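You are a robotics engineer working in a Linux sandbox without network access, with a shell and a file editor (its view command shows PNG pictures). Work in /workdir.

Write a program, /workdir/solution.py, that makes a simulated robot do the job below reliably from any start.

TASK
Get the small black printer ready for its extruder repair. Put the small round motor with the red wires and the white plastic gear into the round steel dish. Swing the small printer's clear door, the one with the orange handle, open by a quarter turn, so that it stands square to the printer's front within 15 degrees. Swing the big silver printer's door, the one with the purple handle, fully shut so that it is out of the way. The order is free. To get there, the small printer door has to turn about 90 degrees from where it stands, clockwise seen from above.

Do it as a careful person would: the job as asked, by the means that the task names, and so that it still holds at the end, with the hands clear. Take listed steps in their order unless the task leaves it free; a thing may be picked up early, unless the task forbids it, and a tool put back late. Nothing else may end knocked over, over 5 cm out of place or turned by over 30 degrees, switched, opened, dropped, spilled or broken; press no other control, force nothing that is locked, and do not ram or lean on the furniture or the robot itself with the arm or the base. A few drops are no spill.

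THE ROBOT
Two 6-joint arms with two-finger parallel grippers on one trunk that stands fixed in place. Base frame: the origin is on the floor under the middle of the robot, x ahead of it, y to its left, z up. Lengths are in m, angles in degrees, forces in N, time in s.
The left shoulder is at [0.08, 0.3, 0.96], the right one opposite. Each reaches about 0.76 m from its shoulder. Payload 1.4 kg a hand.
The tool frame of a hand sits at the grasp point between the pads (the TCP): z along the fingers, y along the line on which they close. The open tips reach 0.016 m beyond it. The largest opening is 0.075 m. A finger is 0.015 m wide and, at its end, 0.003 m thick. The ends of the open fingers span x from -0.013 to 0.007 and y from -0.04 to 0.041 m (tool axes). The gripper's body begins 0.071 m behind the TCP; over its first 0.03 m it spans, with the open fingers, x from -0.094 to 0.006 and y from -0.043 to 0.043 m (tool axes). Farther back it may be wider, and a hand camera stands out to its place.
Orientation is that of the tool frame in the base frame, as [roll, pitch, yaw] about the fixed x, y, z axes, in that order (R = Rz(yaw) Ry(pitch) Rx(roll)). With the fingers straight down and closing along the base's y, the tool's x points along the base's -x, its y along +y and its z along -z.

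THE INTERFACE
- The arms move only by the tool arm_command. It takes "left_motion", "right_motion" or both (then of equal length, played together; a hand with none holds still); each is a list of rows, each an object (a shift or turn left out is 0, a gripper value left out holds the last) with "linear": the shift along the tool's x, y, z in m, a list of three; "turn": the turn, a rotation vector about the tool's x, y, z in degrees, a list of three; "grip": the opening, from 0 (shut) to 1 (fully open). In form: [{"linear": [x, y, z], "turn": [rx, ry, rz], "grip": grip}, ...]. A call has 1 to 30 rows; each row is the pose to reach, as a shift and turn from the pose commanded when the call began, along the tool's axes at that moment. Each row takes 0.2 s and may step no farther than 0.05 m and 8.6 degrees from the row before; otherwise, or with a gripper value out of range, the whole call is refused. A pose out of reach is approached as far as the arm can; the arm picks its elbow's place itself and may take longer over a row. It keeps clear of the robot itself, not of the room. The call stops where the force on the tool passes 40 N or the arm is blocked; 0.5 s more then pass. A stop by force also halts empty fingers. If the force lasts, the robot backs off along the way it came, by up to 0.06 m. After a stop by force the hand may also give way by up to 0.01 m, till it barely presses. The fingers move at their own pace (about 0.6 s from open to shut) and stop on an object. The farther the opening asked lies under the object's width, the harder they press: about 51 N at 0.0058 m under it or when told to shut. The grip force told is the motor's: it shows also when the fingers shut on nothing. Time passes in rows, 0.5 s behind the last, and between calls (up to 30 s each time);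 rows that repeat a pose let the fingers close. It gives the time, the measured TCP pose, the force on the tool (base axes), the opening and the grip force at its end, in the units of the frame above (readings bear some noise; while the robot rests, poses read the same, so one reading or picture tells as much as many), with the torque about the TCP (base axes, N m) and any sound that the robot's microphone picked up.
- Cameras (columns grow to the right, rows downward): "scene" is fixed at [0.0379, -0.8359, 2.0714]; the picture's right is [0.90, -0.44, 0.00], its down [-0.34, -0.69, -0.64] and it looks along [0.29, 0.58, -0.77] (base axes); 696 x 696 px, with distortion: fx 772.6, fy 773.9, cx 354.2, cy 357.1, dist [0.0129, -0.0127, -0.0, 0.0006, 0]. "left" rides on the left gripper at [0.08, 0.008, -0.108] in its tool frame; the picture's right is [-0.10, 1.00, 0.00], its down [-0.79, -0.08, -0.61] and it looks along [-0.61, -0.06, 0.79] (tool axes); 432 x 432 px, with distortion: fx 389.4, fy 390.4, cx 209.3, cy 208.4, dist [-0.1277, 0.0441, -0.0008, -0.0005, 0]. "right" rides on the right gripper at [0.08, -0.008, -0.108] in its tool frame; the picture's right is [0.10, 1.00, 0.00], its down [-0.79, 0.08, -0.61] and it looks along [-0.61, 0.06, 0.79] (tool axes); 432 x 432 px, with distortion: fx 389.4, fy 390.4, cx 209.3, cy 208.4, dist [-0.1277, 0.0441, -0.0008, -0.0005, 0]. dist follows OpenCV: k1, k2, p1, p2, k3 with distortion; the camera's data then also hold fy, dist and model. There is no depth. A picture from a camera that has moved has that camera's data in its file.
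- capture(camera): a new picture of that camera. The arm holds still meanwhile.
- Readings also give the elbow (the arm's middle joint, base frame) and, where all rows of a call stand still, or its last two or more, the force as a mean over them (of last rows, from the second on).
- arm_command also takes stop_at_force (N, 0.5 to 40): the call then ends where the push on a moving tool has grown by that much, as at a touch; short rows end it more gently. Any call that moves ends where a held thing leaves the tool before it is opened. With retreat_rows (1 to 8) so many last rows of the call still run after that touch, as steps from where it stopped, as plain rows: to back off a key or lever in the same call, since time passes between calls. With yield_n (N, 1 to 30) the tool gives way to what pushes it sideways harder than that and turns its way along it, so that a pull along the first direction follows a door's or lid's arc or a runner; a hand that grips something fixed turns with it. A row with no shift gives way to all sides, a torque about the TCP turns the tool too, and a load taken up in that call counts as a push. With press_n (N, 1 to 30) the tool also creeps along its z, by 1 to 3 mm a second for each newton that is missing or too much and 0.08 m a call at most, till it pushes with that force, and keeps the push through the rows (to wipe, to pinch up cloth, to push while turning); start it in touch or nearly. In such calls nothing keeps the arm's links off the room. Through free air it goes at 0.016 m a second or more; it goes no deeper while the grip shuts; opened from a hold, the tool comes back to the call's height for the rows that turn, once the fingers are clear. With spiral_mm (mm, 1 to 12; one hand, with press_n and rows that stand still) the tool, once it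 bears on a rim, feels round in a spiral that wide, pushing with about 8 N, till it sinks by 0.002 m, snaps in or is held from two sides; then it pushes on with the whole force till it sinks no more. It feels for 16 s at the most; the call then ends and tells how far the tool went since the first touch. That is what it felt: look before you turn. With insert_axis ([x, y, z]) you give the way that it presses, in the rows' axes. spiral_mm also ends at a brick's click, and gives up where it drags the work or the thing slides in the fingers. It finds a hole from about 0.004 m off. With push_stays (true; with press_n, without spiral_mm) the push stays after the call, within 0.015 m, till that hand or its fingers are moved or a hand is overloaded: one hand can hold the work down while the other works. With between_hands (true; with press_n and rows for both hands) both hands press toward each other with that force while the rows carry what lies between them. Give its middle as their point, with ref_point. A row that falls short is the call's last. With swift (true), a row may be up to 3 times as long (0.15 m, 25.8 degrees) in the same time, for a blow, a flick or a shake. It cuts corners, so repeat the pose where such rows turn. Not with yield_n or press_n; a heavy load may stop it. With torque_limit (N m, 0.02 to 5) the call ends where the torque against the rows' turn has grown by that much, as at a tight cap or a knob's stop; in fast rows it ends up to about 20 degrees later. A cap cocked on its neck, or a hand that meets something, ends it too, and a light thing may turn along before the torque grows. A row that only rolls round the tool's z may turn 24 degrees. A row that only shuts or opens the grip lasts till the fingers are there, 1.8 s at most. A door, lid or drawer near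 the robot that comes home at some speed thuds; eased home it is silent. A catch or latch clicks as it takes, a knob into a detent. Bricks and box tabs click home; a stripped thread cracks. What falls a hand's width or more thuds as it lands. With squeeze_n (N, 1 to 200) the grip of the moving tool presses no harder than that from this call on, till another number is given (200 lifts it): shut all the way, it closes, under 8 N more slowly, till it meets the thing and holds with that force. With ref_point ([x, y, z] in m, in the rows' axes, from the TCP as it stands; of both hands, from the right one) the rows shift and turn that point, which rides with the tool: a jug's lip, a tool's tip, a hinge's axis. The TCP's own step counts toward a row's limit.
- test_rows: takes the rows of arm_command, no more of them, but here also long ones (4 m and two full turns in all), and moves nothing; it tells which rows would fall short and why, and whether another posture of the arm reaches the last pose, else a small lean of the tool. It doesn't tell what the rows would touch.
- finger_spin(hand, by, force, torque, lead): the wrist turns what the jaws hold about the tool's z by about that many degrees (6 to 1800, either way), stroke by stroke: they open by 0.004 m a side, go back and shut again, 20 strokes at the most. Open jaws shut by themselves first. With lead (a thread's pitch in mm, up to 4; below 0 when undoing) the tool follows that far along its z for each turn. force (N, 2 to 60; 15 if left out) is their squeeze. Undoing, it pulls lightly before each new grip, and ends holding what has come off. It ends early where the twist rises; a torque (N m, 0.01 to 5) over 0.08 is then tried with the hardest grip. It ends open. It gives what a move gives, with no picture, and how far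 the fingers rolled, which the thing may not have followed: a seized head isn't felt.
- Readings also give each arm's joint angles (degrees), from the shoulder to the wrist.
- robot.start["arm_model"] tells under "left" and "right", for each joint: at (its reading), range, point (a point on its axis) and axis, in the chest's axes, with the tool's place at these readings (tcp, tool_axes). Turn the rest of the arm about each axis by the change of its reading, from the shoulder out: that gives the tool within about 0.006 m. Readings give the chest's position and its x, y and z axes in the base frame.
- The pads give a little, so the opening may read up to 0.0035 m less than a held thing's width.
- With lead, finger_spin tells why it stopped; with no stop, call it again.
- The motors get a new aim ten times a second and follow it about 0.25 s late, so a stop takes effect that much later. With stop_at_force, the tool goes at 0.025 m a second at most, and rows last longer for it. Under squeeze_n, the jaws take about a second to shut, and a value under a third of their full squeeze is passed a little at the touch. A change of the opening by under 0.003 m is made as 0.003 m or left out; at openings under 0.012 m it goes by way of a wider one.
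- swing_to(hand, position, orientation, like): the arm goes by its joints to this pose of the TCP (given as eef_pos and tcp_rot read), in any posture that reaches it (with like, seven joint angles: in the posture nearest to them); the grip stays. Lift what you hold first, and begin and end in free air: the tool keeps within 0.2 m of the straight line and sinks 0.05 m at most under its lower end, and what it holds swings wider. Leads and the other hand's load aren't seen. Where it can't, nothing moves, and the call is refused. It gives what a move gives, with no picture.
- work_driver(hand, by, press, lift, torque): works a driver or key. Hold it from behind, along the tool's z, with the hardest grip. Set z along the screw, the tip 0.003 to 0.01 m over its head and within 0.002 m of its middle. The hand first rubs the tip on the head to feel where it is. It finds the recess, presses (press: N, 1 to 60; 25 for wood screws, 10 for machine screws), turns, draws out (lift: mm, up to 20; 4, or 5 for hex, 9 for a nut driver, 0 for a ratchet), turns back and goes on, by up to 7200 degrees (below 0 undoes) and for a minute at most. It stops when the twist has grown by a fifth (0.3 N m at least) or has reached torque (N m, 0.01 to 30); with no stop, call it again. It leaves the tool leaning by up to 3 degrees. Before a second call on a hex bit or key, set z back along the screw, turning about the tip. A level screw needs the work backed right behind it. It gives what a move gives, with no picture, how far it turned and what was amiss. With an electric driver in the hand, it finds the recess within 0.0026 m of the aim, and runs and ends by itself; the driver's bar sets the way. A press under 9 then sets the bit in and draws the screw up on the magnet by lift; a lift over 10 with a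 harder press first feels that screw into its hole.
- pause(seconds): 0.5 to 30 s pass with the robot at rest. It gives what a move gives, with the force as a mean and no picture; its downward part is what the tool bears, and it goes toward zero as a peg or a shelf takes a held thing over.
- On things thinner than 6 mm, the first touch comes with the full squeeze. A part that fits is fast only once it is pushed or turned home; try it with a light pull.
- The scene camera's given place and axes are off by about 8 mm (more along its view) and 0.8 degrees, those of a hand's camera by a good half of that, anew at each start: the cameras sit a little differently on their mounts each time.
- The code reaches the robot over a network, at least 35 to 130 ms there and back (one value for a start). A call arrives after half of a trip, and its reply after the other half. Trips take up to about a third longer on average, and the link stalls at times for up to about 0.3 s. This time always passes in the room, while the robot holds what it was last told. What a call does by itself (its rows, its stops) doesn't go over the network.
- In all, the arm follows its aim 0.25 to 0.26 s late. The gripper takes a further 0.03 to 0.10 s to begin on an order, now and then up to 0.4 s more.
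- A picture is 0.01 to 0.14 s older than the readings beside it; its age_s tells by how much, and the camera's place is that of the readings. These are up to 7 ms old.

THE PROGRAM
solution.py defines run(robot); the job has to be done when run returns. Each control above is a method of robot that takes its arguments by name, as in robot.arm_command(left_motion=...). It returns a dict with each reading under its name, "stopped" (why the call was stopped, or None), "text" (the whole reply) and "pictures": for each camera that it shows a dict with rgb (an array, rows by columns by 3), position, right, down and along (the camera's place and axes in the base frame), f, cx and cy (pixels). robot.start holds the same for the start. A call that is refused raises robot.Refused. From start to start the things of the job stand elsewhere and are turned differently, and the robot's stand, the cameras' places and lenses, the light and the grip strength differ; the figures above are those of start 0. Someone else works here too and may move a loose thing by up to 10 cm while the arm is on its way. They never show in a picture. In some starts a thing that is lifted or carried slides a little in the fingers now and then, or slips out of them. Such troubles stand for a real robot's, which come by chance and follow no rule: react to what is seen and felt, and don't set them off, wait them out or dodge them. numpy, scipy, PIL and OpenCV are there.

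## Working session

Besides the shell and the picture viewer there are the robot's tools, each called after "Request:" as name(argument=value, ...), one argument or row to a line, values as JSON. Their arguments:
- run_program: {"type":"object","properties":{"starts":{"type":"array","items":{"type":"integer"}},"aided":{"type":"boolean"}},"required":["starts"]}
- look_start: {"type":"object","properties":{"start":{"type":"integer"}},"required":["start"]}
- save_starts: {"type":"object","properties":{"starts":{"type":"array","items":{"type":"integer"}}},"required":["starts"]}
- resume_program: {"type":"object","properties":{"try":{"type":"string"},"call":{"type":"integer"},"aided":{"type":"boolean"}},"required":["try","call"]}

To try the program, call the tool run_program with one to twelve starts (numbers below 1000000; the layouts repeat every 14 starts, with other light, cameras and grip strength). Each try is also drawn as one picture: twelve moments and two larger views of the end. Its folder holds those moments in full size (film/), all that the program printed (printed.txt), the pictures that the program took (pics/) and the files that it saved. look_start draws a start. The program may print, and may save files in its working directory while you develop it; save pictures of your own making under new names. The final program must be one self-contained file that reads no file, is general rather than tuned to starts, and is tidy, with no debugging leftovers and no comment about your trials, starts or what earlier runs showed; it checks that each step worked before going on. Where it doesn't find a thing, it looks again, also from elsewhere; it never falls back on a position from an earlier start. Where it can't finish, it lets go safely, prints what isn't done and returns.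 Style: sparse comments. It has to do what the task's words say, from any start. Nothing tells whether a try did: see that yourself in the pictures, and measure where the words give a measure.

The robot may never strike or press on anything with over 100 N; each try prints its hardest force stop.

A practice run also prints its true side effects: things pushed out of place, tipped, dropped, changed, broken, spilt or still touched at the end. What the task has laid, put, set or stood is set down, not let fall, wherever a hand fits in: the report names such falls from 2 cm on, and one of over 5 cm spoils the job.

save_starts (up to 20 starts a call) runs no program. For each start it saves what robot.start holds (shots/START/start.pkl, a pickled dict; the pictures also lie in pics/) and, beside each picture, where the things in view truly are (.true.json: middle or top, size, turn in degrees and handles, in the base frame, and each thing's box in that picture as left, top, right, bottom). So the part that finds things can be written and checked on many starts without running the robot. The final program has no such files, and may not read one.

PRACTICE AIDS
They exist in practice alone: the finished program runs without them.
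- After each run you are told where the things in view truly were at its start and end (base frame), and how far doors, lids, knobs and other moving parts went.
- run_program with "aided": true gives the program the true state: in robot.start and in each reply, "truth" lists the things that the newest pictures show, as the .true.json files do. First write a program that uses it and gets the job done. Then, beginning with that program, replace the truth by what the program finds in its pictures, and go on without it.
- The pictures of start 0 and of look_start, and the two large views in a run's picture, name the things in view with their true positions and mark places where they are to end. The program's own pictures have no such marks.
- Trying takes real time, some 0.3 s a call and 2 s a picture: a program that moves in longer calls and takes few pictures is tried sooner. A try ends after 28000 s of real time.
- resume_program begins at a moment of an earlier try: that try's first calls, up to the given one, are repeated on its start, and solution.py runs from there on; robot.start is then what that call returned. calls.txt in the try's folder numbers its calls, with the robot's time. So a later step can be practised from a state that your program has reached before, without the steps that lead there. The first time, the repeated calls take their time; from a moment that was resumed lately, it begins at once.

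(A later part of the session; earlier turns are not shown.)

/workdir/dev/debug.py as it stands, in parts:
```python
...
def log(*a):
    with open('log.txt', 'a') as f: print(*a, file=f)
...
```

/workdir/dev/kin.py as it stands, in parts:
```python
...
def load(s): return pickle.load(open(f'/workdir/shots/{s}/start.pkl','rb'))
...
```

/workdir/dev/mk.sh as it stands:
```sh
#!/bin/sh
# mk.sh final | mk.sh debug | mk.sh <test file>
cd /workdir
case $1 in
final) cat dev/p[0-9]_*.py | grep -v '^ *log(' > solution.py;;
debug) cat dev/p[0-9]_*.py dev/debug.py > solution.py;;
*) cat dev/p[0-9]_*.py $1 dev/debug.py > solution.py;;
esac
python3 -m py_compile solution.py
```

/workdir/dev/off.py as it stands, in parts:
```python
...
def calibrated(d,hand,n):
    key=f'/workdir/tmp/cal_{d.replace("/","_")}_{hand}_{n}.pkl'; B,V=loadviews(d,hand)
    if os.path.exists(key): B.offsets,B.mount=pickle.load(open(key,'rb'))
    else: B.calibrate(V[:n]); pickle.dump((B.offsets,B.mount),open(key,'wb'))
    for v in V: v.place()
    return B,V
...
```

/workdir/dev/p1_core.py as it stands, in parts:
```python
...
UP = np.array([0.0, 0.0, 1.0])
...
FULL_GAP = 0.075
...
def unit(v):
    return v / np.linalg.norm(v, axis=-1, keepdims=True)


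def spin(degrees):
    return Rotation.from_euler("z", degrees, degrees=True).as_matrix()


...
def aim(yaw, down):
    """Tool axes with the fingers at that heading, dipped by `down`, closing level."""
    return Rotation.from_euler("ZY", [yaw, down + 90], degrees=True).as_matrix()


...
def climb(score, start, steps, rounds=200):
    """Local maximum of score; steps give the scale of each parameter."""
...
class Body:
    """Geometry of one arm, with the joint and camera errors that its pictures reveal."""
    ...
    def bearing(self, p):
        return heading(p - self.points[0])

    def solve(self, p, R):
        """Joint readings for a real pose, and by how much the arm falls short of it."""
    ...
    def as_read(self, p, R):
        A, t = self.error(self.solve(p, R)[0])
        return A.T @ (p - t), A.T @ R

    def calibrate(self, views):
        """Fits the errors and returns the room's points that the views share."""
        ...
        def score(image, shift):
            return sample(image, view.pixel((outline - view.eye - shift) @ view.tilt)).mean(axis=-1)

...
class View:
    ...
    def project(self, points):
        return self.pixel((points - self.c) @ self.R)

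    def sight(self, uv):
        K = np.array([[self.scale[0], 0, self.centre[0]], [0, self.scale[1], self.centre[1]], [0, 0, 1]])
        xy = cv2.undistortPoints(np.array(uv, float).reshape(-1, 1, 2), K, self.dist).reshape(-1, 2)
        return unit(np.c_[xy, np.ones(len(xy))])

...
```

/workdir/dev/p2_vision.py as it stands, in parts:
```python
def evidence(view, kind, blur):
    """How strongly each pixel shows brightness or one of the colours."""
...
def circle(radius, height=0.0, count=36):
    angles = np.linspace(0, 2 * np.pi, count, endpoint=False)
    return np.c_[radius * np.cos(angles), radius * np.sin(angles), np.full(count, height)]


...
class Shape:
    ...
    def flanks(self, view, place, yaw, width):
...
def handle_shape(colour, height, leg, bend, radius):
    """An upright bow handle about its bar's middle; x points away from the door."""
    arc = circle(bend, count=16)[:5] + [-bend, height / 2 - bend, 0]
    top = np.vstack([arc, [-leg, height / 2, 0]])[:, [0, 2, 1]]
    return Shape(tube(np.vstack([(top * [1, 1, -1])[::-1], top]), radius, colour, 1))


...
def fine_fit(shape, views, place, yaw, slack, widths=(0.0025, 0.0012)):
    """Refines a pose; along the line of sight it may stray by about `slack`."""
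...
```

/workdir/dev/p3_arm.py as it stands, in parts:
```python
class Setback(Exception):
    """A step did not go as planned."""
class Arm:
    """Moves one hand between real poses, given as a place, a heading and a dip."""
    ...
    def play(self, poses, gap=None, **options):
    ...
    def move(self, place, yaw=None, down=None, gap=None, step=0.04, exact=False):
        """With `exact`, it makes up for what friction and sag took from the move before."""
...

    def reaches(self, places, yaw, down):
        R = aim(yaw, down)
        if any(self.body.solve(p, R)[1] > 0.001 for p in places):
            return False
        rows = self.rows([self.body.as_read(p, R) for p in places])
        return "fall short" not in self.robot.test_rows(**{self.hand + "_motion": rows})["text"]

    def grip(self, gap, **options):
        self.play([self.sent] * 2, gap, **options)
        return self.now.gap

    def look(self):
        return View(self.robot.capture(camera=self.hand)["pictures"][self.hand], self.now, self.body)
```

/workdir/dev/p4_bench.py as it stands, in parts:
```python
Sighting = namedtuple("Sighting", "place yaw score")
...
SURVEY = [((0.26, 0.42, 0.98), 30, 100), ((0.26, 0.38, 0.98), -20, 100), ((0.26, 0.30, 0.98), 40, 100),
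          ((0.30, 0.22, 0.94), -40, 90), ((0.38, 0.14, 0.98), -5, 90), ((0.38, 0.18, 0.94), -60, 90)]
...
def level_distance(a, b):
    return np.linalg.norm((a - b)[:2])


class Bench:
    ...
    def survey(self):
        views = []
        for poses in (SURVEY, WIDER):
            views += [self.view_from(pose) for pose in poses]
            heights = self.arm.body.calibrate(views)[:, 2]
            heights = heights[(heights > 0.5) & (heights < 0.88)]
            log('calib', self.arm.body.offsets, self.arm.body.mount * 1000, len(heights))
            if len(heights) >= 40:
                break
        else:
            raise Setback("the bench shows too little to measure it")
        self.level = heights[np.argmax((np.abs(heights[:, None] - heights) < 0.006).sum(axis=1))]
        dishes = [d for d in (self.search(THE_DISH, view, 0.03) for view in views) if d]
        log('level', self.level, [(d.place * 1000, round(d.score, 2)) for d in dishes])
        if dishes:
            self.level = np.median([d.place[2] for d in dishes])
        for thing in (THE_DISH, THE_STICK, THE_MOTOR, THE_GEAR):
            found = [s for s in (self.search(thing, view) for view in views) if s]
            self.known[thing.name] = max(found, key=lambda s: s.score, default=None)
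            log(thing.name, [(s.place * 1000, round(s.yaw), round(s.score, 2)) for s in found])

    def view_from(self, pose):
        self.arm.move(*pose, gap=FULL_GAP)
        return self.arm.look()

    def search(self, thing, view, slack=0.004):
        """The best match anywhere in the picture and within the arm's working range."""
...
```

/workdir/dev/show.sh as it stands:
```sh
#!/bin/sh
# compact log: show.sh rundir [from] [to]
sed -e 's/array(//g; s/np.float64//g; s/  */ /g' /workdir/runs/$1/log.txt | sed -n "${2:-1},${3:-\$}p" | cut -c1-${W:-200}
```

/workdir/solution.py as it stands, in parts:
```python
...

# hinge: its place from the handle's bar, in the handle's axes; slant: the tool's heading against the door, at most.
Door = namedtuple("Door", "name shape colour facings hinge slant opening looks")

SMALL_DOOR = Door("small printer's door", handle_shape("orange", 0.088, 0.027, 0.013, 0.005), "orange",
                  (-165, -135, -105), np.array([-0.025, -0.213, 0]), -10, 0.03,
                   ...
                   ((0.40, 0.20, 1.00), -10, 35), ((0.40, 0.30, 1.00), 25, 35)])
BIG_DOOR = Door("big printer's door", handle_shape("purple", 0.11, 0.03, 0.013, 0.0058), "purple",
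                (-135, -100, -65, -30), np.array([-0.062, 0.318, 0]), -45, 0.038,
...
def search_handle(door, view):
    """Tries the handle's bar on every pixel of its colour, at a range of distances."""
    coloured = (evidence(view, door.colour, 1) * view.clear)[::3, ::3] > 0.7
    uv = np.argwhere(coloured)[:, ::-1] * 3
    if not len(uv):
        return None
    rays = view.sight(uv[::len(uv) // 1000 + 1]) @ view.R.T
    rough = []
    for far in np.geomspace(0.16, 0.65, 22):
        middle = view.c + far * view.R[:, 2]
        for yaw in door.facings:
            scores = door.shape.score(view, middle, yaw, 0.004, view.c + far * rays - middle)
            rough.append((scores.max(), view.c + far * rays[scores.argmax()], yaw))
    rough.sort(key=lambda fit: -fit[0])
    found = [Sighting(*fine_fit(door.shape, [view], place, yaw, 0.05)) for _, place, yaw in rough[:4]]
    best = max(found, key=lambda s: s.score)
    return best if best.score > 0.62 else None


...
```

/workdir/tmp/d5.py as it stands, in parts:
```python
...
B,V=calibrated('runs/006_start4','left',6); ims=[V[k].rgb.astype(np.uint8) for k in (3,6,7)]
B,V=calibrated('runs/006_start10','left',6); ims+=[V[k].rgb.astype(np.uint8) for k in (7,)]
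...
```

```bash
cd /workdir; cat > tmp/q.py <<'E'
exec(open('/workdir/dev/off.py').read())
import json
st=pickle.load(open('/workdir/shots/0/start.pkl','rb')); B=Body(st,'left')
for name,h in [('0',(.803,.201)),('9',(.732,.201)),('2',(.768,.237)),('6',(.803,.272)),('3',(.803,.130))]:
    h=np.r_[h,1.013]; print(name,'bearing',round(B.bearing(h)))
    for down in (10,5,0,-5,-10):
        print('  ',down,[(y,int(B.solve(h+aim(y,down)[:,2]*0.01,aim(y,down))[0][2])) for y in range(-25,30,5) if B.solve(h+aim(y,down)[:,2]*0.01,aim(y,down))[1]<0.001])
for s in range(14):
    T={t['name']:t for t in json.load(open(f'/workdir/shots/{s}/pics/000_scene.true.json'))['things']}
    print(s,[(n[:5],T[n]['centre'][:2]) for n in('glue stick','label maker','steel parts dish','small round motor','white gear') if n in T],T['small printer door']['handles'][0][:2])
E
python3 tmp/q.py
```

```text
0 bearing -8
   10 []
   5 []
   0 [(-20, 26), (-15, 31), (-10, 33), (-5, 33), (0, 31), (5, 26)]
   -5 [(-25, 29), (-20, 35), (-15, 38), (-10, 40), (-5, 40), (0, 38), (5, 35), (10, 29), (15, 13)]
   -10 [(-25, 34), (-20, 39), (-15, 42), (-10, 43), (-5, 43), (0, 42), (5, 39), (10, 34), (15, 24)]
9 bearing -8
   10 [(-25, 63), (-20, 65), (-15, 66), (-10, 67), (-5, 67), (0, 66), (5, 64), (10, 62), (15, 59), (20, 55), (25, 49)]
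   5 [(-25, 69), (-20, 71), (-15, 72), (-10, 72), (-5, 72), (0, 71), (5, 70), (10, 68), (15, 65), (20, 61), (25, 56)]
   0 [(-25, 73), (-20, 75), (-15, 76), (-10, 76), (-5, 76), (0, 76), (5, 74), (10, 72), (15, 69), (20, 66), (25, 61)]
   -5 [(-25, 76), (-20, 78), (-15, 79), (-10, 79), (-5, 79), (0, 78), (5, 77), (10, 75), (15, 72), (20, 69), (25, 64)]
   -10 [(-25, 77), (-20, 79), (-15, 80), (-10, 81), (-5, 81), (0, 80), (5, 79), (10, 77), (15, 74), (20, 70), (25, 66)]
2 bearing -5
   10 [(-25, 40), (-20, 44), (-15, 47), (-10, 49), (-5, 49), (0, 49), (5, 47), (10, 44), (15, 40), (20, 33), (25, 18)]
   5 [(-25, 49), (-20, 53), (-15, 55), (-10, 56), (-5, 57), (0, 56), (5, 55), (10, 53), (15, 49), (20, 44), (25, 37)]
   0 [(-25, 55), (-20, 58), (-15, 60), (-10, 61), (-5, 62), (0, 61), (5, 60), (10, 58), (15, 55), (20, 51), (25, 45)]
   -5 [(-25, 59), (-20, 62), (-15, 64), (-10, 65), (-5, 65), (0, 65), (5, 64), (10, 62), (15, 59), (20, 55), (25, 50)]
   -10 [(-25, 61), (-20, 64), (-15, 66), (-10, 67), (-5, 67), (0, 67), (5, 66), (10, 64), (15, 61), (20, 57), (25, 52)]
6 bearing -2
   10 []
   5 [(-15, 13), (-10, 26), (-5, 28), (0, 29), (5, 26), (10, 18)]
   0 [(-20, 28), (-15, 34), (-10, 38), (-5, 39), (0, 39), (5, 38), (10, 35), (15, 29), (20, 13)]
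   -5 [(-25, 28), (-20, 36), (-15, 41), (-10, 44), (-5, 45), (0, 45), (5, 44), (10, 41), (15, 37), (20, 30)]
   -10 [(-25, 33), (-20, 40), (-15, 44), (-10, 47), (-5, 48), (0, 48), (5, 47), (10, 45), (15, 41), (20, 34), (25, 22)]
3 bearing -13
   10 []
   5 []
   0 []
   -5 [(-20, 13), (-15, 22), (-10, 21), (-5, 13)]
   -10 [(-25, 20), (-20, 27), (-15, 30), (-10, 29), (-5, 26), (0, 17)]
0 [('glue ', [0.414, 0.428]), ('label', [0.582, 0.322]), ('steel', [0.39, 0.231]), ('small', [0.483, 0.139]), ('white', [0.267, 0.283])] [0.803, 0.201]
1 [('glue ', [0.414, 0.428]), ('label', [0.582, 0.322]), ('steel', [0.396, 0.233]), ('small', [0.455, 0.083]), ('white', [0.258, 0.393])] [0.803, 0.201]
2 [('glue ', [0.378, 0.463]), ('label', [0.547, 0.357]), ('steel', [0.32, 0.186]), ('small', [0.425, 0.129]), ('white', [0.253, 0.49])] [0.768, 0.237]
3 [('glue ', [0.414, 0.357]), ('label', [0.582, 0.251]), ('steel', [0.291, 0.151]), ('small', [0.412, 0.025]), ('white', [0.328, 0.332])] [0.803, 0.13]
4 [('glue ', [0.414, 0.428]), ('label', [0.582, 0.322]), ('steel', [0.354, 0.197]), ('small', [0.442, 0.106]), ('white', [0.232, 0.322])] [0.803, 0.201]
5 [('glue ', [0.414, 0.357]), ('label', [0.582, 0.251]), ('steel', [0.308, 0.176]), ('small', [0.464, 0.023]), ('white', [0.297, 0.4])] [0.803, 0.13]
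6 [('glue ', [0.414, 0.499]), ('label', [0.582, 0.393]), ('steel', [0.317, 0.26]), ('small', [0.433, 0.189]), ('white', [0.378, 0.431])] [0.803, 0.272]
7 [('glue ', [0.414, 0.357]), ('label', [0.582, 0.251]), ('steel', [0.375, 0.127]), ('small', [0.465, 0.047]), ('white', [0.401, 0.263])] [0.803, 0.13]
8 [('glue ', [0.414, 0.428]), ('label', [0.582, 0.322]), ('steel', [0.322, 0.238]), ('small', [0.421, 0.071]), ('white', [0.223, 0.344])] [0.803, 0.201]
9 [('glue ', [0.343, 0.428]), ('label', [0.511, 0.322]), ('steel', [0.354, 0.24]), ('small', [0.38, 0.113]), ('white', [0.283, 0.353])] [0.732, 0.201]
10 [('glue ', [0.414, 0.428]), ('label', [0.582, 0.322]), ('steel', [0.346, 0.214]), ('small', [0.467, 0.16]), ('white', [0.362, 0.364])] [0.803, 0.201]
11 [('glue ', [0.414, 0.428]), ('label', [0.582, 0.322]), ('steel', [0.424, 0.24]), ('small', [0.485, 0.118]), ('white', [0.328, 0.303])] [0.803, 0.201]
12 [('glue ', [0.414, 0.499]), ('label', [0.582, 0.393]), ('steel', [0.424, 0.311]), ('small', [0.444, 0.148]), ('white', [0.279, 0.416])] [0.803, 0.272]
13 [('glue ', [0.414, 0.357]), ('label', [0.582, 0.251]), ('steel', [0.424, 0.17]), ('small', [0.386, 0.046]), ('white', [0.294, 0.245])] [0.803, 0.13]
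```

```bash
cd /workdir; python3 - <<'E'
import re
p='dev/p3_arm.py'; s=open(p).read()
s=s.replace('''    def reaches(self''','''    def follow(self, places, yaws):
        self.yaw = yaws[-1]
        self.play([self.body.as_read(place, aim(yaw, self.down)) for place, yaw in zip(places, yaws)])

    def relax(self):
        self.play([(self.now.p, self.now.R)])
        self.lag = np.zeros(3)

    def reaches(self''')
s+='''
    def look_from(self, pose):
        self.move(*pose, gap=FULL_GAP)
        return self.look()
'''
open(p,'w').write(s)
p='dev/p4_bench.py'; s=open(p).read()
s=s.replace('''    def view_from(self, pose):
        self.arm.move(*pose, gap=FULL_GAP)
        return self.arm.look()

''','').replace('self.view_from(pose)','self.arm.look_from(pose)')
open(p,'w').write(s)
E
cat > dev/p5_doors.py <<'E'


# hinge: its place from the handle's bar, in the handle's axes; approach: the tool's heading at the handle.
Door = namedtuple("Door", "name shape colour hinge approach opening looks")

SMALL_DOOR = Door("small printer's door", handle_shape("orange", 0.088, 0.027, 0.013, 0.005), "orange",
                  np.array([-0.025, -0.213, 0]), -5, 0.03,
                  [((0.42, 0.26, 1.02), 5, 45), ((0.48, 0.18, 0.98), 15, 30), ((0.45, 0.35, 1.05), -8, 40),
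                   ((0.40, 0.20, 1.00), -10, 35), ((0.40, 0.30, 1.00), 25, 35)])
BIG_DOOR = Door("big printer's door", handle_shape("purple", 0.11, 0.03, 0.013, 0.0058), "purple",
                np.array([-0.062, 0.318, 0]), 25, 0.038,
                [((0.30, -0.33, 0.98), 10, 50), ((0.28, -0.42, 1.08), 10, 50), ((0.28, -0.52, 1.00), 15, 42),
                 ((0.26, -0.62, 1.04), 18, 40), ((0.30, -0.25, 1.00), 20, 40), ((0.26, -0.55, 1.00), -10, 40)])
# Where a handle lies in the tool frame when the camera sees all of it from close by.
IN_SIGHT = np.array([-0.05, 0, 0.11])


def best_of(sightings):
    return max(filter(None, sightings), key=lambda s: s.score, default=None)


def search_handle(door, view):
    """Tries the handle's bar on every pixel of its colour, at a range of distances."""
    coloured = (evidence(view, door.colour, 1) * view.clear)[::3, ::3] > 0.7
    uv = np.argwhere(coloured)[:, ::-1] * 3
    if not len(uv):
        return None
    rays = view.sight(uv[::len(uv) // 1000 + 1]) @ view.R.T
    rough = []
    for far in np.geomspace(0.16, 0.65, 22):
        middle = view.c + far * view.R[:, 2]
        for yaw in range(0, 360, 60):
            scores = door.shape.score(view, middle, yaw, 0.004, view.c + far * rays - middle)
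            rough.append((scores.max(), view.c + far * rays[scores.argmax()], yaw))
    rough.sort(key=lambda fit: -fit[0])
    best = best_of(Sighting(*fine_fit(door.shape, [view], place, yaw, 0.05)) for _, place, yaw in rough[:5])
    log('handle', best.place * 1000, round(best.yaw), round(best.score, 2))
    return best if best.score > 0.62 else None


def refit_handle(door, view, near):
    ray = unit(near.place - view.c)
    side = unit(np.cross(ray, UP))
    shifts = np.mgrid[-30:31:3, -30:31:3, -30:31:10].reshape(3, -1).T / 1000 @ [side, np.cross(ray, side), ray]
    found = []
    for yaw in near.yaw + np.array([-50, 0, 50]):
        place = near.place + shifts[door.shape.score(view, near.place, yaw, 0.003, shifts).argmax()]
        found.append(Sighting(*fine_fit(door.shape, [view], place, yaw, 0.03)))
    best = best_of(found)
    log('refit', best.place * 1000, round(best.yaw), round(best.score, 2), [(round(s.yaw), round(s.score, 2)) for s in found])
    return best if best.score > 0.55 else None


class Swing:
    """Finds a door's handle and leads it round the hinge."""

    def __init__(self, arm, door):
        self.arm, self.door, self.radius = arm, door, np.linalg.norm(door.hinge)
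        self.seen = None

    def find(self, views=()):
        found = [search_handle(self.door, view) for view in views]
        for pose in self.door.looks[len(views):]:
            if any(s and s.score > 0.75 for s in found):
                break
            found.append(search_handle(self.door, self.arm.look_from(pose)))
        self.seen = best_of(found)
        if not self.seen:
            raise Setback(f"the handle of the {self.door.name} is not to be seen")

    def stance(self):
        for yaw in self.door.approach - np.arange(0, 25, 5):
            for down in (10, 5, 0, -5, -10):
                R = aim(yaw, down)
                if self.arm.reaches([self.seen.place - R @ IN_SIGHT, self.seen.place + 0.012 * R[:, 2]], yaw, down):
                    return yaw, down
        self.seen = None
        raise Setback(f"the {self.door.name} is out of reach")

    def inspect(self):
        """Brings the hand in front of the handle and measures it from there."""
        if not self.seen:
            self.find()
        for _ in range(3):
            near = self.seen
            yaw, down = self.stance()
            self.arm.move(near.place - aim(yaw, down) @ IN_SIGHT, yaw, down, self.door.opening)
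            view = self.arm.look()
            self.seen = refit_handle(self.door, view, near) or search_handle(self.door, view)
            if not self.seen:
                break
            if np.linalg.norm(self.seen.place - near.place) < 0.015:
                return self.seen.place
        raise Setback(f"the handle of the {self.door.name} is not where it was")

    def angle(self, a, b):
        """The turn that takes the handle from one place to the other."""
        return 2 * np.degrees(np.arcsin(min(1, level_distance(a, b) / (2 * self.radius))))

    def turn_by(self, goal, stride):
        """Turns the door clockwise, `stride` degrees at a time; tells whether it met its stop."""
        arm = self.arm
        try:
            for back in (0.055, 0.025, 0.002):
                arm.move(self.seen.place - back * aim(arm.yaw, arm.down)[:, 2], step=0.015, exact=back < 0.05)
            arm.grip(0, squeeze_n=200)
            return self.lead(goal, stride)
        finally:
            arm.relax()
            arm.grip(self.door.opening)
            arm.move(arm.place - 0.05 * aim(arm.yaw, arm.down)[:, 2], step=0.015)

    def lead(self, goal, stride):
        arm, sense = self.arm, np.sign(goal)
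        start, yaw, facing = arm.place, arm.yaw, self.seen.yaw
        track, hinge = [], start + spin(facing) @ self.door.hinge
        asked = turned = 0
        latched = False
        while True:
            if not 0.006 < arm.now.gap < 0.016:
                raise Setback(f"the fingers are not on the handle of the {self.door.name}")
            if latched or np.radians(asked - turned) * self.radius > 0.04:
                return True
            if turned > abs(goal) - 1.5:
                return False
            latched = "click" in arm.text and sense * goal > 120
            step = 1 if latched else min(stride, abs(goal) - turned, 5 + turned)
            angles = sense * np.linspace(asked, asked + step, 5)[1:]
            arm.follow([hinge + spin(-a) @ (start - hinge) for a in angles], yaw - 0.35 * angles)
            asked, turned = asked + step, self.angle(start, arm.place)
            track.append(arm.place)

            def fit(x):
                radii = np.linalg.norm((track - start - spin(facing + x[0]) @ self.door.hinge)[:, :2], axis=1)
                return -(((radii - self.radius) / 0.003) ** 2).sum() - (x[0] / 6) ** 2

            skew = climb(fit, [0], [2])[0][0]
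            hinge = start + spin(facing + skew) @ self.door.hinge
            self.seen = Sighting(arm.place, facing + skew - sense * turned, 0)
            log(f'asked {asked:.1f} turned {turned:.1f} skew {skew:.1f}', [t['now'] for t in arm.robot.last.get('truth', []) if 'door' in t['name']])


def open_small_door(swing, shut):
    """`shut` keeps the place of the handle before the door was first moved."""
    for _ in range(3):
        place = swing.inspect()
        shut.append(place)
        missing = 90 - swing.angle(shut[0], place)
        log('missing', missing)
        if abs(missing) < 6:
            return
        swing.turn_by(missing, 15)
    raise Setback("the small printer's door does not stand square")


def shut_big_door(swing):
    for _ in range(3):
        swing.inspect()
        if swing.turn_by(170, 4):
            home = swing.seen
            rebound = (swing.inspect() - home.place) @ spin(home.yaw)[:, 0]
            log('rebound', rebound * 1000)
            if rebound < 0.012:
                return
    raise Setback("the big printer's door does not stay shut")
E
cat > dev/t8.py <<'E'


def run(robot):
    L, R = Arm(robot, 'left'), Arm(robot, 'right')
    L.body.calibrate([L.look_from(p) for p in SURVEY])
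    log('calib', L.body.offsets, L.body.mount * 1000)
    try:
        open_small_door(Swing(L, SMALL_DOOR), [])
    except Setback as e:
        log('SETBACK', e)
    L.move((0.33, 0.33, 1.0), 0, 60)
    R.move((0.32, -0.3, 0.95), 0, 70)
    views = [R.look_from(p) for p in BIG_DOOR.looks[:4]]
    n = len(R.body.calibrate(views))
    log('calib', R.body.offsets, R.body.mount * 1000, n)
    s = Swing(R, BIG_DOOR)
    try:
        s.find(views); shut_big_door(s)
    except Setback as e:
        log('SETBACK', e)
    R.move((0.35, -0.3, 1.0), 0, 60)
E
dev/mk.sh dev/t8.py
```

```text
(no output)
```

Request:
run_program(
  starts=[3,9],
  aided=true,
)

```text
start 3: the program ran to its end; ended at 109 s after 82 calls; force stops 0; side effects: none; picture: runs/009_start3/film.png
truly, at the start (base frame, m): small round motor middle [0.412, 0.025, 0.76], turned -149.0 degrees; steel parts dish middle [0.291, 0.151, 0.766], turned 84.0 degrees; white gear middle [0.328, 0.332, 0.757], turned 127.0 degrees; small printer door middle [0.762, 0.21, 1.002], turned to 0.0 degrees (shut 0.0, open 115.0); big printer door middle [0.682, -0.485, 1.038], turned to 70.0 degrees (shut 0.0, open 160.0); glue stick middle [0.414, 0.357, 0.798], turned -45.0 degrees; large brass insert middle [0.417, 0.431, 0.772], slid to 0.0 (shut 0.0, open 0.006); printed block middle [0.417, 0.431, 0.76], turned -45.0 degrees; filament end middle [0.349, 0.428, 0.752], turned -37.0 degrees; label maker power button middle [0.569, 0.283, 0.79], slid to -0.0 (shut 0.0, open 0.002); printed block middle [0.361, 0.488, 0.76], turned -45.0 degrees; label maker middle [0.582, 0.251, 0.775], turned -31.0 degrees; label maker print button middle [0.617, 0.254, 0.79], slid to -0.0 (shut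 0.0, open 0.002); printer print button middle [0.64, -0.294, 0.796], slid to -0.0 (shut 0.0, open 0.002); brass standoff middle [0.536, -0.105, 0.752], turned -113.0 degrees; printer heat button middle [0.654, -0.308, 0.796], slid to -0.0 (shut 0.0, open 0.002)
truly, at the end (base frame, m): steel parts dish middle [0.291, 0.151, 0.766], turned 84.0 degrees; white gear middle [0.328, 0.332, 0.757], turned 127.0 degrees; small printer door middle [0.581, 0.206, 1.002], turned to 90.3 degrees (shut 0.0, open 115.0); big printer door middle [0.697, -0.291, 1.038], turned to 0.0 degrees (shut 0.0, open 160.0); glue stick middle [0.414, 0.357, 0.798], turned -45.0 degrees; filament end middle [0.349, 0.428, 0.752], turned -37.0 degrees; printed block middle [0.417, 0.431, 0.76], turned -45.0 degrees; printed block middle [0.361, 0.488, 0.76], turned -45.0 degrees; press handle middle [0.312, 0.637, 0.954], slid to -0.0 (shut 0.0, open 0.058); label maker power button middle [0.569, 0.283, 0.79], slid to -0.0 (shut 0.0, open 0.002); threaded rod middle [0.643, -0.173, 0.95], turned to -0.0 degrees (shut 0.0, open 360.0); failed print middle [0.426, 0.55, 0.756], turned -70.0 degrees; pliers middle [0.218, 0.542, 0.758], turned -41.0 degrees; label maker middle [0.582, 0.251, 0.775], turned -31.0 degrees; label maker print button middle [0.617, 0.254, 0.79], slid to -0.0 (shut 0.0, open 0.002); printer print button middle [0.64, -0.294, 0.796], slid to -0.0 (shut 0.0, open 0.002)
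truly, parts that move: small printer door turns from 0 (shut) to 115 (open) degrees: 0 at the start, 0 to 90.3 on the way, 90.3 at the end; big printer door turns from 0 (shut) to 160 (open) degrees: 70 at the start, -0 to 71 on the way, 0 at the end; large brass insert slides from 0 (shut) to 6 (open) mm: 0 at the start, 0 to 0 on the way, 0 at the end; label maker power button slides from 0 (shut) to 2 (open) mm: -0 at the start, -0 to -0 on the way, -0 at the end; label maker print button slides from 0 (shut) to 2 (open) mm: -0 at the start, -0 to -0 on the way, -0 at the end; printer print button slides from 0 (shut) to 2 (open) mm: -0 at the start, -0 to -0 on the way, -0 at the end; printer heat button slides from 0 (shut) to 2 (open) mm: -0 at the start, -0 to -0 on the way, -0 at the end; threaded rod turns from 0 (shut) to 360 (open) degrees: -0 at the start, -0 to -0 on the way, -0 at the end

start 9: the program ran to its end; ended at 86 s after 60 calls; force stops 0; side effects: none; picture: runs/009_start9/film.png
truly, at the start (base frame, m): small round motor middle [0.38, 0.113, 0.76], turned 141.0 degrees; steel parts dish middle [0.354, 0.24, 0.766], turned -45.0 degrees; white gear middle [0.283, 0.353, 0.757], turned 169.0 degrees; small printer door middle [0.691, 0.281, 1.002], turned to 0.0 degrees (shut 0.0, open 115.0); big printer door middle [0.611, -0.415, 1.038], turned to 70.0 degrees (shut 0.0, open 160.0); label maker power button middle [0.498, 0.354, 0.79], slid to -0.0 (shut 0.0, open 0.002); glue stick middle [0.343, 0.428, 0.798], turned -45.0 degrees; label maker middle [0.511, 0.322, 0.775], turned -31.0 degrees; label maker print button middle [0.547, 0.325, 0.79], slid to -0.0 (shut 0.0, open 0.002); printer print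 button middle [0.569, -0.223, 0.796], slid to -0.0 (shut 0.0, open 0.002); printer heat button middle [0.583, -0.237, 0.796], slid to -0.0 (shut 0.0, open 0.002); steel drive gear middle [0.515, 0.171, 0.754], turned -15.0 degrees; printer home button middle [0.598, -0.251, 0.796], slid to -0.0 (shut 0.0, open 0.002); 6 mm screw middle [0.484, 0.13, 0.752], turned -9.0 degrees; printer bed button middle [0.613, -0.264, 0.796], slid to -0.0 (shut 0.0, open 0.002); steel pin middle [0.519, 0.151, 0.751], turned -25.0 degrees
truly, at the end (base frame, m): steel parts dish middle [0.354, 0.24, 0.766], turned -45.0 degrees; white gear middle [0.283, 0.353, 0.757], turned 169.0 degrees; small printer door middle [0.691, 0.281, 1.002], turned to 0.0 degrees (shut 0.0, open 115.0); big printer door middle [0.627, -0.22, 1.038], turned to 0.0 degrees (shut 0.0, open 160.0); glue stick middle [0.343, 0.428, 0.798], turned -45.0 degrees; threaded rod middle [0.572, -0.102, 0.95], turned to -0.0 degrees (shut 0.0, open 360.0); printed block middle [0.346, 0.502, 0.76], turned -45.0 degrees; printer print button middle [0.569, -0.223, 0.796], slid to -0.0 (shut 0.0, open 0.002); label maker middle [0.511, 0.322, 0.775], turned -31.0 degrees; label maker print button middle [0.547, 0.325, 0.79], slid to -0.0 (shut 0.0, open 0.002); printer heat button middle [0.583, -0.237, 0.796], slid to -0.0 (shut 0.0, open 0.002); printer home button middle [0.598, -0.251, 0.796], slid to -0.0 (shut 0.0, open 0.002); printer bed button middle [0.613, -0.264, 0.796], slid to -0.0 (shut 0.0, open 0.002); printed block middle [0.29, 0.559, 0.76], turned -45.0 degrees; printer light button middle [0.627, -0.278, 0.796], slid to -0.0 (shut 0.0, open 0.002); black feed tube middle [0.63, 0.448, 0.837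]
truly, parts that move: small printer door turns from 0 (shut) to 115 (open) degrees: 0 at the start, 0 to 0 on the way, 0 at the end; big printer door turns from 0 (shut) to 160 (open) degrees: 70 at the start, -0 to 70.4 on the way, 0 at the end; label maker power button slides from 0 (shut) to 2 (open) mm: -0 at the start, -0 to -0 on the way, -0 at the end; label maker print button slides from 0 (shut) to 2 (open) mm: -0 at the start, -0 to -0 on the way, -0 at the end; printer print button slides from 0 (shut) to 2 (open) mm: -0 at the start, -0 to -0 on the way, -0 at the end; printer heat button slides from 0 (shut) to 2 (open) mm: -0 at the start, -0 to -0 on the way, -0 at the end; printer home button slides from 0 (shut) to 2 (open) mm: -0 at the start, -0 to -0 on the way, -0 at the end; printer bed button slides from 0 (shut) to 2 (open) mm: -0 at the start, -0 to -0 on the way, -0 at the end
```

```bash
cd /workdir; W=170 dev/show.sh 009_start3 13 | grep -v 'cap '; echo; W=170 dev/show.sh 009_start9 13 36 | grep -v 'cap '
```

```text
calib [ 0. -0. 0.2 0.9 0.8 -0. ] [-5.3 2. 4.4]
 [13] l t17.7 n12 at [ 418.7 257.1 1018.9] lag [-1.3 -2.9 -1.2] [ 0.1 0.5 -0.5] yaw 5 dn 45 F [ 5.8 -1.4 3.4] gap 75.0 
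handle [ 789.6 140.3 1023.9] -155 0.84
 [16] l t22.4 n8 at [677.8 153.5 975.8] lag [-2.2 3.6 1.9] [-0.2 0.3 0.7] yaw -5 dn 0 F [-7.6 2.5 1. ] gap 30.3 
refit [ 791.3 131.9 1019.2] -129 0.8 [(175, (0.74)), (-129, (0.8)), (-128, (0.8))]
missing 90.0
 [18] l t24.3 n5 at [ 735. 138. 1026.1] lag [-1.5 1.3 6.9] [-0.5 -0.9 0.5] yaw -5 dn 0 F [-9.9 3.1 -0.7] gap 30.3 
 [19] l t25.4 n3 at [ 766.8 130. 1022.5] lag [-1.1 -2.7 10.1] [-0.6 -1. 0.4] yaw -5 dn 0 F [-13.7 4. -1.1] gap 30.3 
 [20] l t26.4 n2 at [ 787.6 132.3 1017.5] lag [-2.7 -2.4 8.3] [-0.5 -0.9 0.3] yaw -5 dn 0 F [-14.1 3.7 -1.5] gap 30.3 
 [21] l t27.5 n2 at [ 788. 133.8 1017.4] lag [-2.3 -0.9 8.2] [-0.5 -0.7 0.3] yaw -5 dn 0 F [-10.2 2.3 0.1] gap 9.6 
 [22] l t28.9 n4 at [ 778.7 126. 1018.9] lag [4.5 4.7 1.5] [-0.8 -1.2 0.4] yaw -7 dn 0 F [11.9 -0.5 -0.4] gap 9.6 
asked 5.0 turned 3.3 skew -0.4 [2.9, 70.0]
 [23] l t30.3 n4 at [ 753. 110.4 1018.5] lag [4.4 6.5 1.1] [-0.8 -0.7 0.4] yaw -10 dn 0 F [10.8 -0.9 0.8] gap 9.6 
asked 13.3 turned 11.3 skew -3.2 [10.9, 70.0]
 [24] l t31.7 n4 at [ 698.2 91.8 1018.5] lag [3.5 5.3 1.1] [-0.9 -0.4 0.4] yaw -15 dn 0 F [12.1 -1.5 0.3] gap 9.6 
asked 28.3 turned 26.7 skew -5.2 [26.4, 70.0]
 [25] l t33.0 n4 at [ 641.3 88.4 1017.8] lag [4.1 1.8 0.5] [-0.6 -0.1 0. ] yaw -20 dn 0 F [ 8.7 -1.3 -0.7] gap 9.6 
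asked 43.3 turned 42.0 skew -5.7 [41.8, 70.0]
 [26] l t34.4 n4 at [ 585. 100.6 1017.2] lag [ 2.9 0.8 -0.2] [-0.2 0.1 0.2] yaw -25 dn 0 F [ 6.3 -1.9 -0.3] gap 9.6 
asked 58.3 turned 57.3 skew -6.0 [57.2, 70.0]
 [27] l t35.8 n4 at [ 536.3 125.4 1016.7] lag [ 4.1 -1.2 -0.7] [ 0.1 -0.1 0.6] yaw -31 dn 0 F [ 7.2 -1.7 -0.3] gap 9.6 
asked 73.3 turned 71.9 skew -6.1 [71.8, 70.0]
 [28] l t37.2 n4 at [ 495.3 164.9 1016. ] lag [ 4.3 -0.4 -1.4] [ 0.4 -0. 0.3] yaw -36 dn 0 F [ 9. -1.8 -1.4] gap 9.6 
asked 88.3 turned 86.7 skew -6.4 [86.5, 70.0]
 [29] l t38.6 n4 at [ 486.5 176.2 1015.4] lag [ 3. -0.1 -2. ] [ 0.4 -0.2 0. ] yaw -37 dn 0 F [ 5. -1.7 0.3] gap 9.6 
asked 91.6 turned 90.4 skew -6.5 [90.3, 70.0]
 [30] l t39.3 n1 at [ 486.6 175.6 1015.3] lag [ 0. -0.6 -0.1] [0.1 0. 0. ] yaw -37 dn 0 F [-0.1 0.3 0.6] gap 9.6 
 [31] l t40.5 n2 at [ 486.6 175.8 1015.2] lag [ 0. -0.4 -0.2] [ 0.1 0. -0.1] yaw -37 dn 0 F [-0.3 -1.1 0.6] gap 29.7 
 [32] l t41.8 n4 at [ 447.1 205. 1012.3] lag [ 0.5 -0.9 -2.9] [0.3 0.3 0. ] yaw -37 dn 0 F [ 4.6 -0.9 0.7] gap 29.7 
 [34] l t43.4 n5 at [371.1 185.7 987.7] lag [ 1. -0.7 2.4] [-0.3 -0.4 0. ] yaw -5 dn 10 F [ 0.2 1.7 -1.9] gap 29.7 
refit [ 503.3 164.6 1021.4] 123 0.74 [(122, (0.74)), (123, (0.74)), (172, (0.64))]
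 [37] l t44.6 n1 at [382.3 174.7 991.2] lag [-4.4 -0.2 -0. ] [ 0.1 0.1 -0.2] yaw -5 dn 10 F [-2.6 4.5 -1.6] gap 29.7 
refit [ 496.3 165.4 1020.1] 131 0.82 [(131, (0.81)), (131, (0.82)), (173, (0.73))]
missing 2.426132150437141
 [39] l t47.2 n8 at [ 329.5 329.6 1000.4] lag [-0.5 -0.4 0.5] [ 0.3 -0.1 0.1] yaw 0 dn 60 F [-1.4 -1.4 -3.9] gap 29.7 
 [40] r t48.3 n3 at [ 324.9 -299.8 950.2] lag [4.9 0.2 0.2] [-0.1 -0.7 0.3] yaw 0 dn 70 F [0.5 0.8 1.3] gap 75.0 
 [41] r t49.7 n4 at [ 301.2 -330.4 980.4] lag [ 1.2 -0.4 0.4] [-0.5 -0.1 -0.3] yaw 10 dn 50 F [3. 0. 2.3] gap 75.0 
 [43] r t51.1 n4 at [ 278.9 -419.2 1076.8] lag [-1.1 0.8 -3.2] [-0.2 0.4 -0.2] yaw 10 dn 50 F [ 0.1 4.5 -4.7] gap 75.0 
 [45] r t52.5 n4 at [ 278. -518.1 1000.9] lag [-2. 1.9 0.9] [-0.2 0.3 -0.3] yaw 15 dn 42 F [-0.6 0.1 1.5] gap 75.0 
 [47] r t53.7 n3 at [ 260.6 -615.1 1040.9] lag [0.6 4.9 0.9] [-0.7 0.5 -0.4] yaw 18 dn 40 F [ 0.6 7.5 -4.7] gap 75.0 
calib [-0. 0.2 0.1 -3.6 -2.4 -1.3] [-1.2 -0.2 -3.2] 282
handle [ 684. -324.8 941.6] 60 0.34
handle [ 711.2 -131.5 895.2] 60 0.56
handle [ 494.4 -293.7 951.3] -175 0.57
handle [ 575.3 -587.6 1036.5] -84 0.87
 [50] r t68.3 n6 at [ 467.3 -639.6 1014.5] lag [-2.1 -2.5 8.1] [-1.4 0.1 -0.7] yaw 25 dn 10 F [ 0.5 -3.3 1.8] gap 38.1 
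refit [ 586.5 -583.3 1037.1] -64 0.91 [(-64, (0.91)), (-64, (0.91)), (-65, (0.91))]
 [52] r t70.6 n6 at [ 536.3 -605.2 1041.2] lag [-1.2 1.1 -5.4] [0.7 0.7 0.1] yaw 25 dn 10 F [ 4. -9. 0.8] gap 38.1 
 [53] r t71.8 n3 at [ 562.5 -591.4 1051.5] lag [-2.8 3.2 4.6] [-0.1 -0.1 0.2] yaw 25 dn 10 F [-3.5 2.8 -0.4] gap 38.1 
 [54] r t72.7 n2 at [ 585. -585.4 1033.1] lag [-2.5 2. 0.4] [0.3 0.3 0.2] yaw 25 dn 10 F [-4.3 2.1 -0.1] gap 38.1 
 [55] r t73.9 n2 at [ 586.5 -586.2 1034. ] lag [-1. 1.2 1.2] [-0. 0. -0.] yaw 25 dn 10 F [-4.3 3.2 0.9] gap 11.7 
 [56] r t75.2 n4 at [ 576.6 -573.7 1034.2] lag [ 3.4 -6.1 0.1] [-0.2 -0.3 -1.1] yaw 24 dn 10 F [ 6.6 -4.3 2.3] gap 11.7 
asked 4.0 turned 2.8 skew 0.5 [90.3, 68.2]
 [57] r t76.6 n4 at [ 564.9 -555.5 1034. ] lag [ 3.6 -6.9 -0. ] [-0.3 -0. -1.3] yaw 22 dn 10 F [ 5.1 -4.3 2. ] gap 11.7 
asked 8.0 turned 6.6 skew 0.8 [90.3, 64.4]
 [58] r t78.1 n4 at [ 555. -536.1 1034. ] lag [ 4.7 -7.3 -0. ] [-0.2 -0.2 -1.4] yaw 21 dn 10 F [ 0.5 1.5 -2.2] gap 11.7 
asked 12.0 turned 10.5 skew 0.3 [90.3, 60.6]
 [59] r t79.5 n4 at [ 545.4 -517.3 1034.3] lag [ 3.6 -9.5 0.2] [-0.3 -0. -1.8] yaw 19 dn 10 F [ 8.3 -5.9 1.1] gap 11.7 
asked 16.0 turned 14.2 skew 0.4 [90.3, 56.9]
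 [60] r t80.8 n4 at [ 537.8 -497.5 1034.1] lag [ 3.7 -10.9 -0. ] [-0.3 0. -2.4] yaw 18 dn 10 F [ 5.2 -5. 0.2] gap 11.7 
asked 20.0 turned 18.0 skew 0.4 [90.3, 53.2]
 [61] r t82.2 n4 at [ 530.9 -476. 1034.1] lag [ 2.9 -11.2 -0.1] [-0.2 -0. -2.4] yaw 17 dn 10 F [ 2.1 -3. 0.9] gap 12.0 
asked 24.0 turned 22.0 skew 0.4 [90.3, 49.2]
 [62] r t83.6 n4 at [ 525.7 -455.4 1034.4] lag [ 2.3 -12.8 0.2] [-0.2 -0.2 -2.8] yaw 15 dn 10 F [ 5.5 -3.6 0.5] gap 12.0 
asked 28.0 turned 25.7 skew 0.4 [90.3, 45.5]
 [63] r t85.0 n4 at [ 522.2 -434.1 1034.5] lag [ 1.7 -13.8 0.3] [-0.2 0.1 -3.3] yaw 14 dn 10 F [ 4.1 -4.5 0.6] gap 12.0 
asked 32.0 turned 29.5 skew 0.3 [90.3, 41.7]
 [64] r t86.3 n4 at [ 519.9 -413.9 1034.6] lag [ 0.7 -16.1 0.5] [-0.2 0.3 -3.5] yaw 12 dn 10 F [ 1.7 -4.4 2.3] gap 12.0 
asked 36.0 turned 33.1 skew 0.3 [90.3, 38.1]
 [65] r t87.8 n4 at [ 519.2 -388.3 1034.8] lag [ -0.1 -13.1 0.7] [-0.2 0.2 -3.2] yaw 11 dn 10 F [ 2.3 -5.2 2.8] gap 12.0 
asked 40.0 turned 37.6 skew 0.3 [90.3, 33.6]
 [66] r t89.3 n4 at [ 520.3 -364.3 1034.9] lag [ -0.7 -11.7 0.9] [-0.1 0.2 -2.2] yaw 10 dn 10 F [-5.2 -2.1 0.3] gap 11.7 
asked 44.0 turned 41.9 skew 0.2 [90.3, 29.4]
 [67] r t90.7 n4 at [ 523.9 -337.9 1034.6] lag [-0.6 -7.8 0.7] [ 0. 0.4 -1.3] yaw 8 dn 10 F [-0.1 -3.5 2.4] gap 12.0 
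asked 48.0 turned 46.5 skew 0.2 [90.3, 24.7]
 [68] r t92.1 n4 at [ 527.6 -318.1 1035. ] lag [ -2. -10.1 1.1] [ 0.1 0.3 -1.9] yaw 7 dn 10 F [-4.2 -0.2 1.5] gap 11.7 
asked 52.0 turned 50.1 skew 0.2 [90.3, 21.2]
 [69] r t93.4 n4 at [ 533.1 -296.4 1035.1] lag [ -3. -10.2 1.1] [ 0.1 0.1 -2.4] yaw 5 dn 10 F [-6.6 -0.7 0.8] gap 12.0 
asked 56.0 turned 54.1 skew 0.1 [90.3, 17.2]
 [70] r t94.8 n4 at [ 540.4 -274.5 1035.4] lag [-3.7 -9.4 1.4] [ 0.1 -0. -2. ] yaw 4 dn 10 F [-9.7 -0.9 -1. ] gap 12.0 
asked 60.0 turned 58.2 skew 0.1 [90.3, 13.2]
 [71] r t96.2 n4 at [ 549.6 -252.7 1035.4] lag [-3.8 -8.2 1.5] [ 0.1 -0.2 -1.7] yaw 3 dn 10 F [-6. -0.8 0.6] gap 12.0 
asked 64.0 turned 62.4 skew 0.1 [90.3, 9.0]
 [72] r t97.5 n4 at [ 560.6 -231.1 1035.3] lag [-3.6 -6.6 1.3] [ 0.2 -0.1 -1.1] yaw 1 dn 10 F [-7.5 -0.3 1. ] gap 12.0 
asked 68.0 turned 66.6 skew 0.1 [90.3, 4.8]
 [73] r t98.9 n4 at [ 569.4 -215.9 1035.6] lag [ -7.1 -10.4 1.7] [ 0.1 0.4 -1.8] yaw -0 dn 10 F [-13.1 -4.9 -0.1] gap 12.0 
asked 72.0 turned 69.8 skew 0.1 [90.3, 1.8]
 [74] r t100.4 n4 at [ 576. -206.7 1035.3] lag [-14.5 -19.5 1.9] [-0.4 1.6 -4.7] yaw -2 dn 10 F [-23.3 -8.1 3.2] gap 11.7 heard: click
asked 76.0 turned 71.7 skew 0.1 [90.3, -0.0]
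 [75] r t101.8 n4 at [ 576.5 -206.5 1035.3] lag [-17.9 -23.7 2. ] [-0.5 1.9 -5.5] yaw -2 dn 10 F [-28.6 -8.2 4.6] gap 11.7 
asked 77.0 turned 71.8 skew 0.1 [90.3, -0.0]
 [76] r t102.5 n1 at [ 574.9 -208.4 1035.6] lag [-1.7 -1.9 0.4] [ 0.1 0.1 -0.7] yaw -2 dn 10 F [ 0.8 -0.1 0.4] gap 11.7 
 [77] r t103.6 n2 at [ 574.9 -208.2 1035.5] lag [-1.7 -1.7 0.3] [ 0.1 -0. -0.7] yaw -2 dn 10 F [ 0.9 0.6 -0.2] gap 37.8 
 [78] r t105.1 n4 at [ 526.7 -206.8 1042.1] lag [ 0.9 -0.4 -2. ] [ 0.1 0.4 -0.4] yaw -2 dn 10 F [5.3 2.3 0.5] gap 37.8 
 [80] r t106.7 n4 at [ 471.5 -254. 1003. ] lag [ 0.9 1.9 -2.2] [ 0.1 0.7 -0.3] yaw 25 dn 10 F [ 3.6 0.2 -1. ] gap 37.8 
refit [ 577.9 -212.5 1041.4] -140 0.79 [(-157, (0.77)), (-140, (0.79)), (-124, (0.75))]
rebound 3.2420560834148286
 [82] r t109.3 n8 at [ 348.7 -301.4 997. ] lag [-1.3 -1.3 -3.1] [ 0.2 -0.2 0.3] yaw 0 dn 60 F [-2.2 -0.4 -2.3] gap 37.8 
real time 118

calib [-0. 0.3 0.2 0.1 0.3 0.8] [-2.1 -3.6 3.8]
 [13] l t18.4 n12 at [ 419.7 258.1 1019.5] lag [-0.3 -1.9 -0.5] [ 0. 0.3 -0.4] yaw 5 dn 45 F [ 3.5 -0.7 2. ] gap 74.9 
handle [828.7 197.2 978.8] 174 0.93
SETBACK the small printer's door is out of reach
 [15] l t22.9 n3 at [ 334.2 329.7 1000.9] lag [ 4.2 -0.3 1. ] [ 0.2 -0.6 0. ] yaw 0 dn 60 F [-0.1 -0.2 -0.2] gap 74.9 
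 [16] r t24.3 n3 at [ 320.1 -299.5 949.5] lag [ 0.1 0.5 -0.5] [-0. 0.3 0. ] yaw 0 dn 70 F [3.3 0.4 2.4] gap 74.9 
 [17] r t25.7 n4 at [ 300.5 -330. 981.1] lag [ 0.5 -0. 1.1] [0.1 0.3 0. ] yaw 10 dn 50 F [ 1.6 -0.8 3. ] gap 74.9 
 [19] r t27.3 n4 at [ 280. -419.8 1078.4] lag [ 0. 0.2 -1.6] [-0.1 0.4 -0.3] yaw 10 dn 50 F [-0.7 3.6 -5.1] gap 74.9 
 [21] r t28.7 n4 at [ 280.1 -519.4 1001.9] lag [0.1 0.6 1.9] [-0.3 0.2 -0. ] yaw 15 dn 42 F [1.4 0.1 1.2] gap 74.9 
 [23] r t30.0 n3 at [ 259.9 -616.8 1038.4] lag [-0.1 3.2 -1.6] [-0.2 0.5 -0.6] yaw 18 dn 40 F [-0.4 9. -4.9] gap 74.9 
calib [-0. -0.1 -0.2 1.8 0.1 1.6] [ 0. -2.8 7.4] 237
handle [ 495.9 -316.8 1011.8] -172 0.37
handle [ 515.2 -526.2 1036.1] -71 0.74
handle [ 556.2 -514.2 1051.1] 5 0.84
handle [ 487.7 -521.5 1048.7] -77 0.87
 [26] r t43.4 n5 at [ 380.6 -572.6 1012.4] lag [-1. -1.7 -6.1] [ 0.5 0.7 -0.2] yaw 25 dn 10 F [-0.2 -6. 1.3] gap 38.1 
refit [ 490.6 -517.2 1049.3] -63 0.93 [(-63, (0.93)), (-63, (0.93)), (-63, (0.92))]
 [28] r t45.7 n6 at [ 440.8 -540.8 1051.8] lag [-0.7 -0.6 -7.2] [0.9 0.5 0.1] yaw 25 dn 10 F [-1.7 0.4 -0.9] gap 38.1 
```

```bash
cd /workdir; cat > tmp/q.py <<'E'
exec(open('/workdir/dev/off.py').read())
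def log(*a): print(*a)
B,V=calibrated('runs/009_start9','left',6)
v=V[6]; sh=SMALL_DOOR.shape
def draw(v,items,k=2):
    a=cv2.resize(v.rgb,None,fx=k,fy=k,interpolation=cv2.INTER_CUBIC).clip(0,255).astype(np.uint8)
    for p,y,c in items:
        for q in v.project(sh.flanks(v,np.array(p),y,0)[0]): cv2.circle(a,tuple(np.round(q*k+0.5).astype(int)),0,c,-1)
    return a[::-1,::-1]
t=fine_fit(sh,[v],np.array([.732,.201,1.013]),-135,0.05); print(t)
Image.fromarray(draw(v,[((.8287,.1972,.9788),174,(0,255,0)),(t[0],t[1],(0,255,255))])).save('tmp/a.png')
E
python3 tmp/q.py
```

```text
(array([0.7, 0.2, 1. ]), np.float64(173.68652248569504), np.float64(0.6809918367978299))
```

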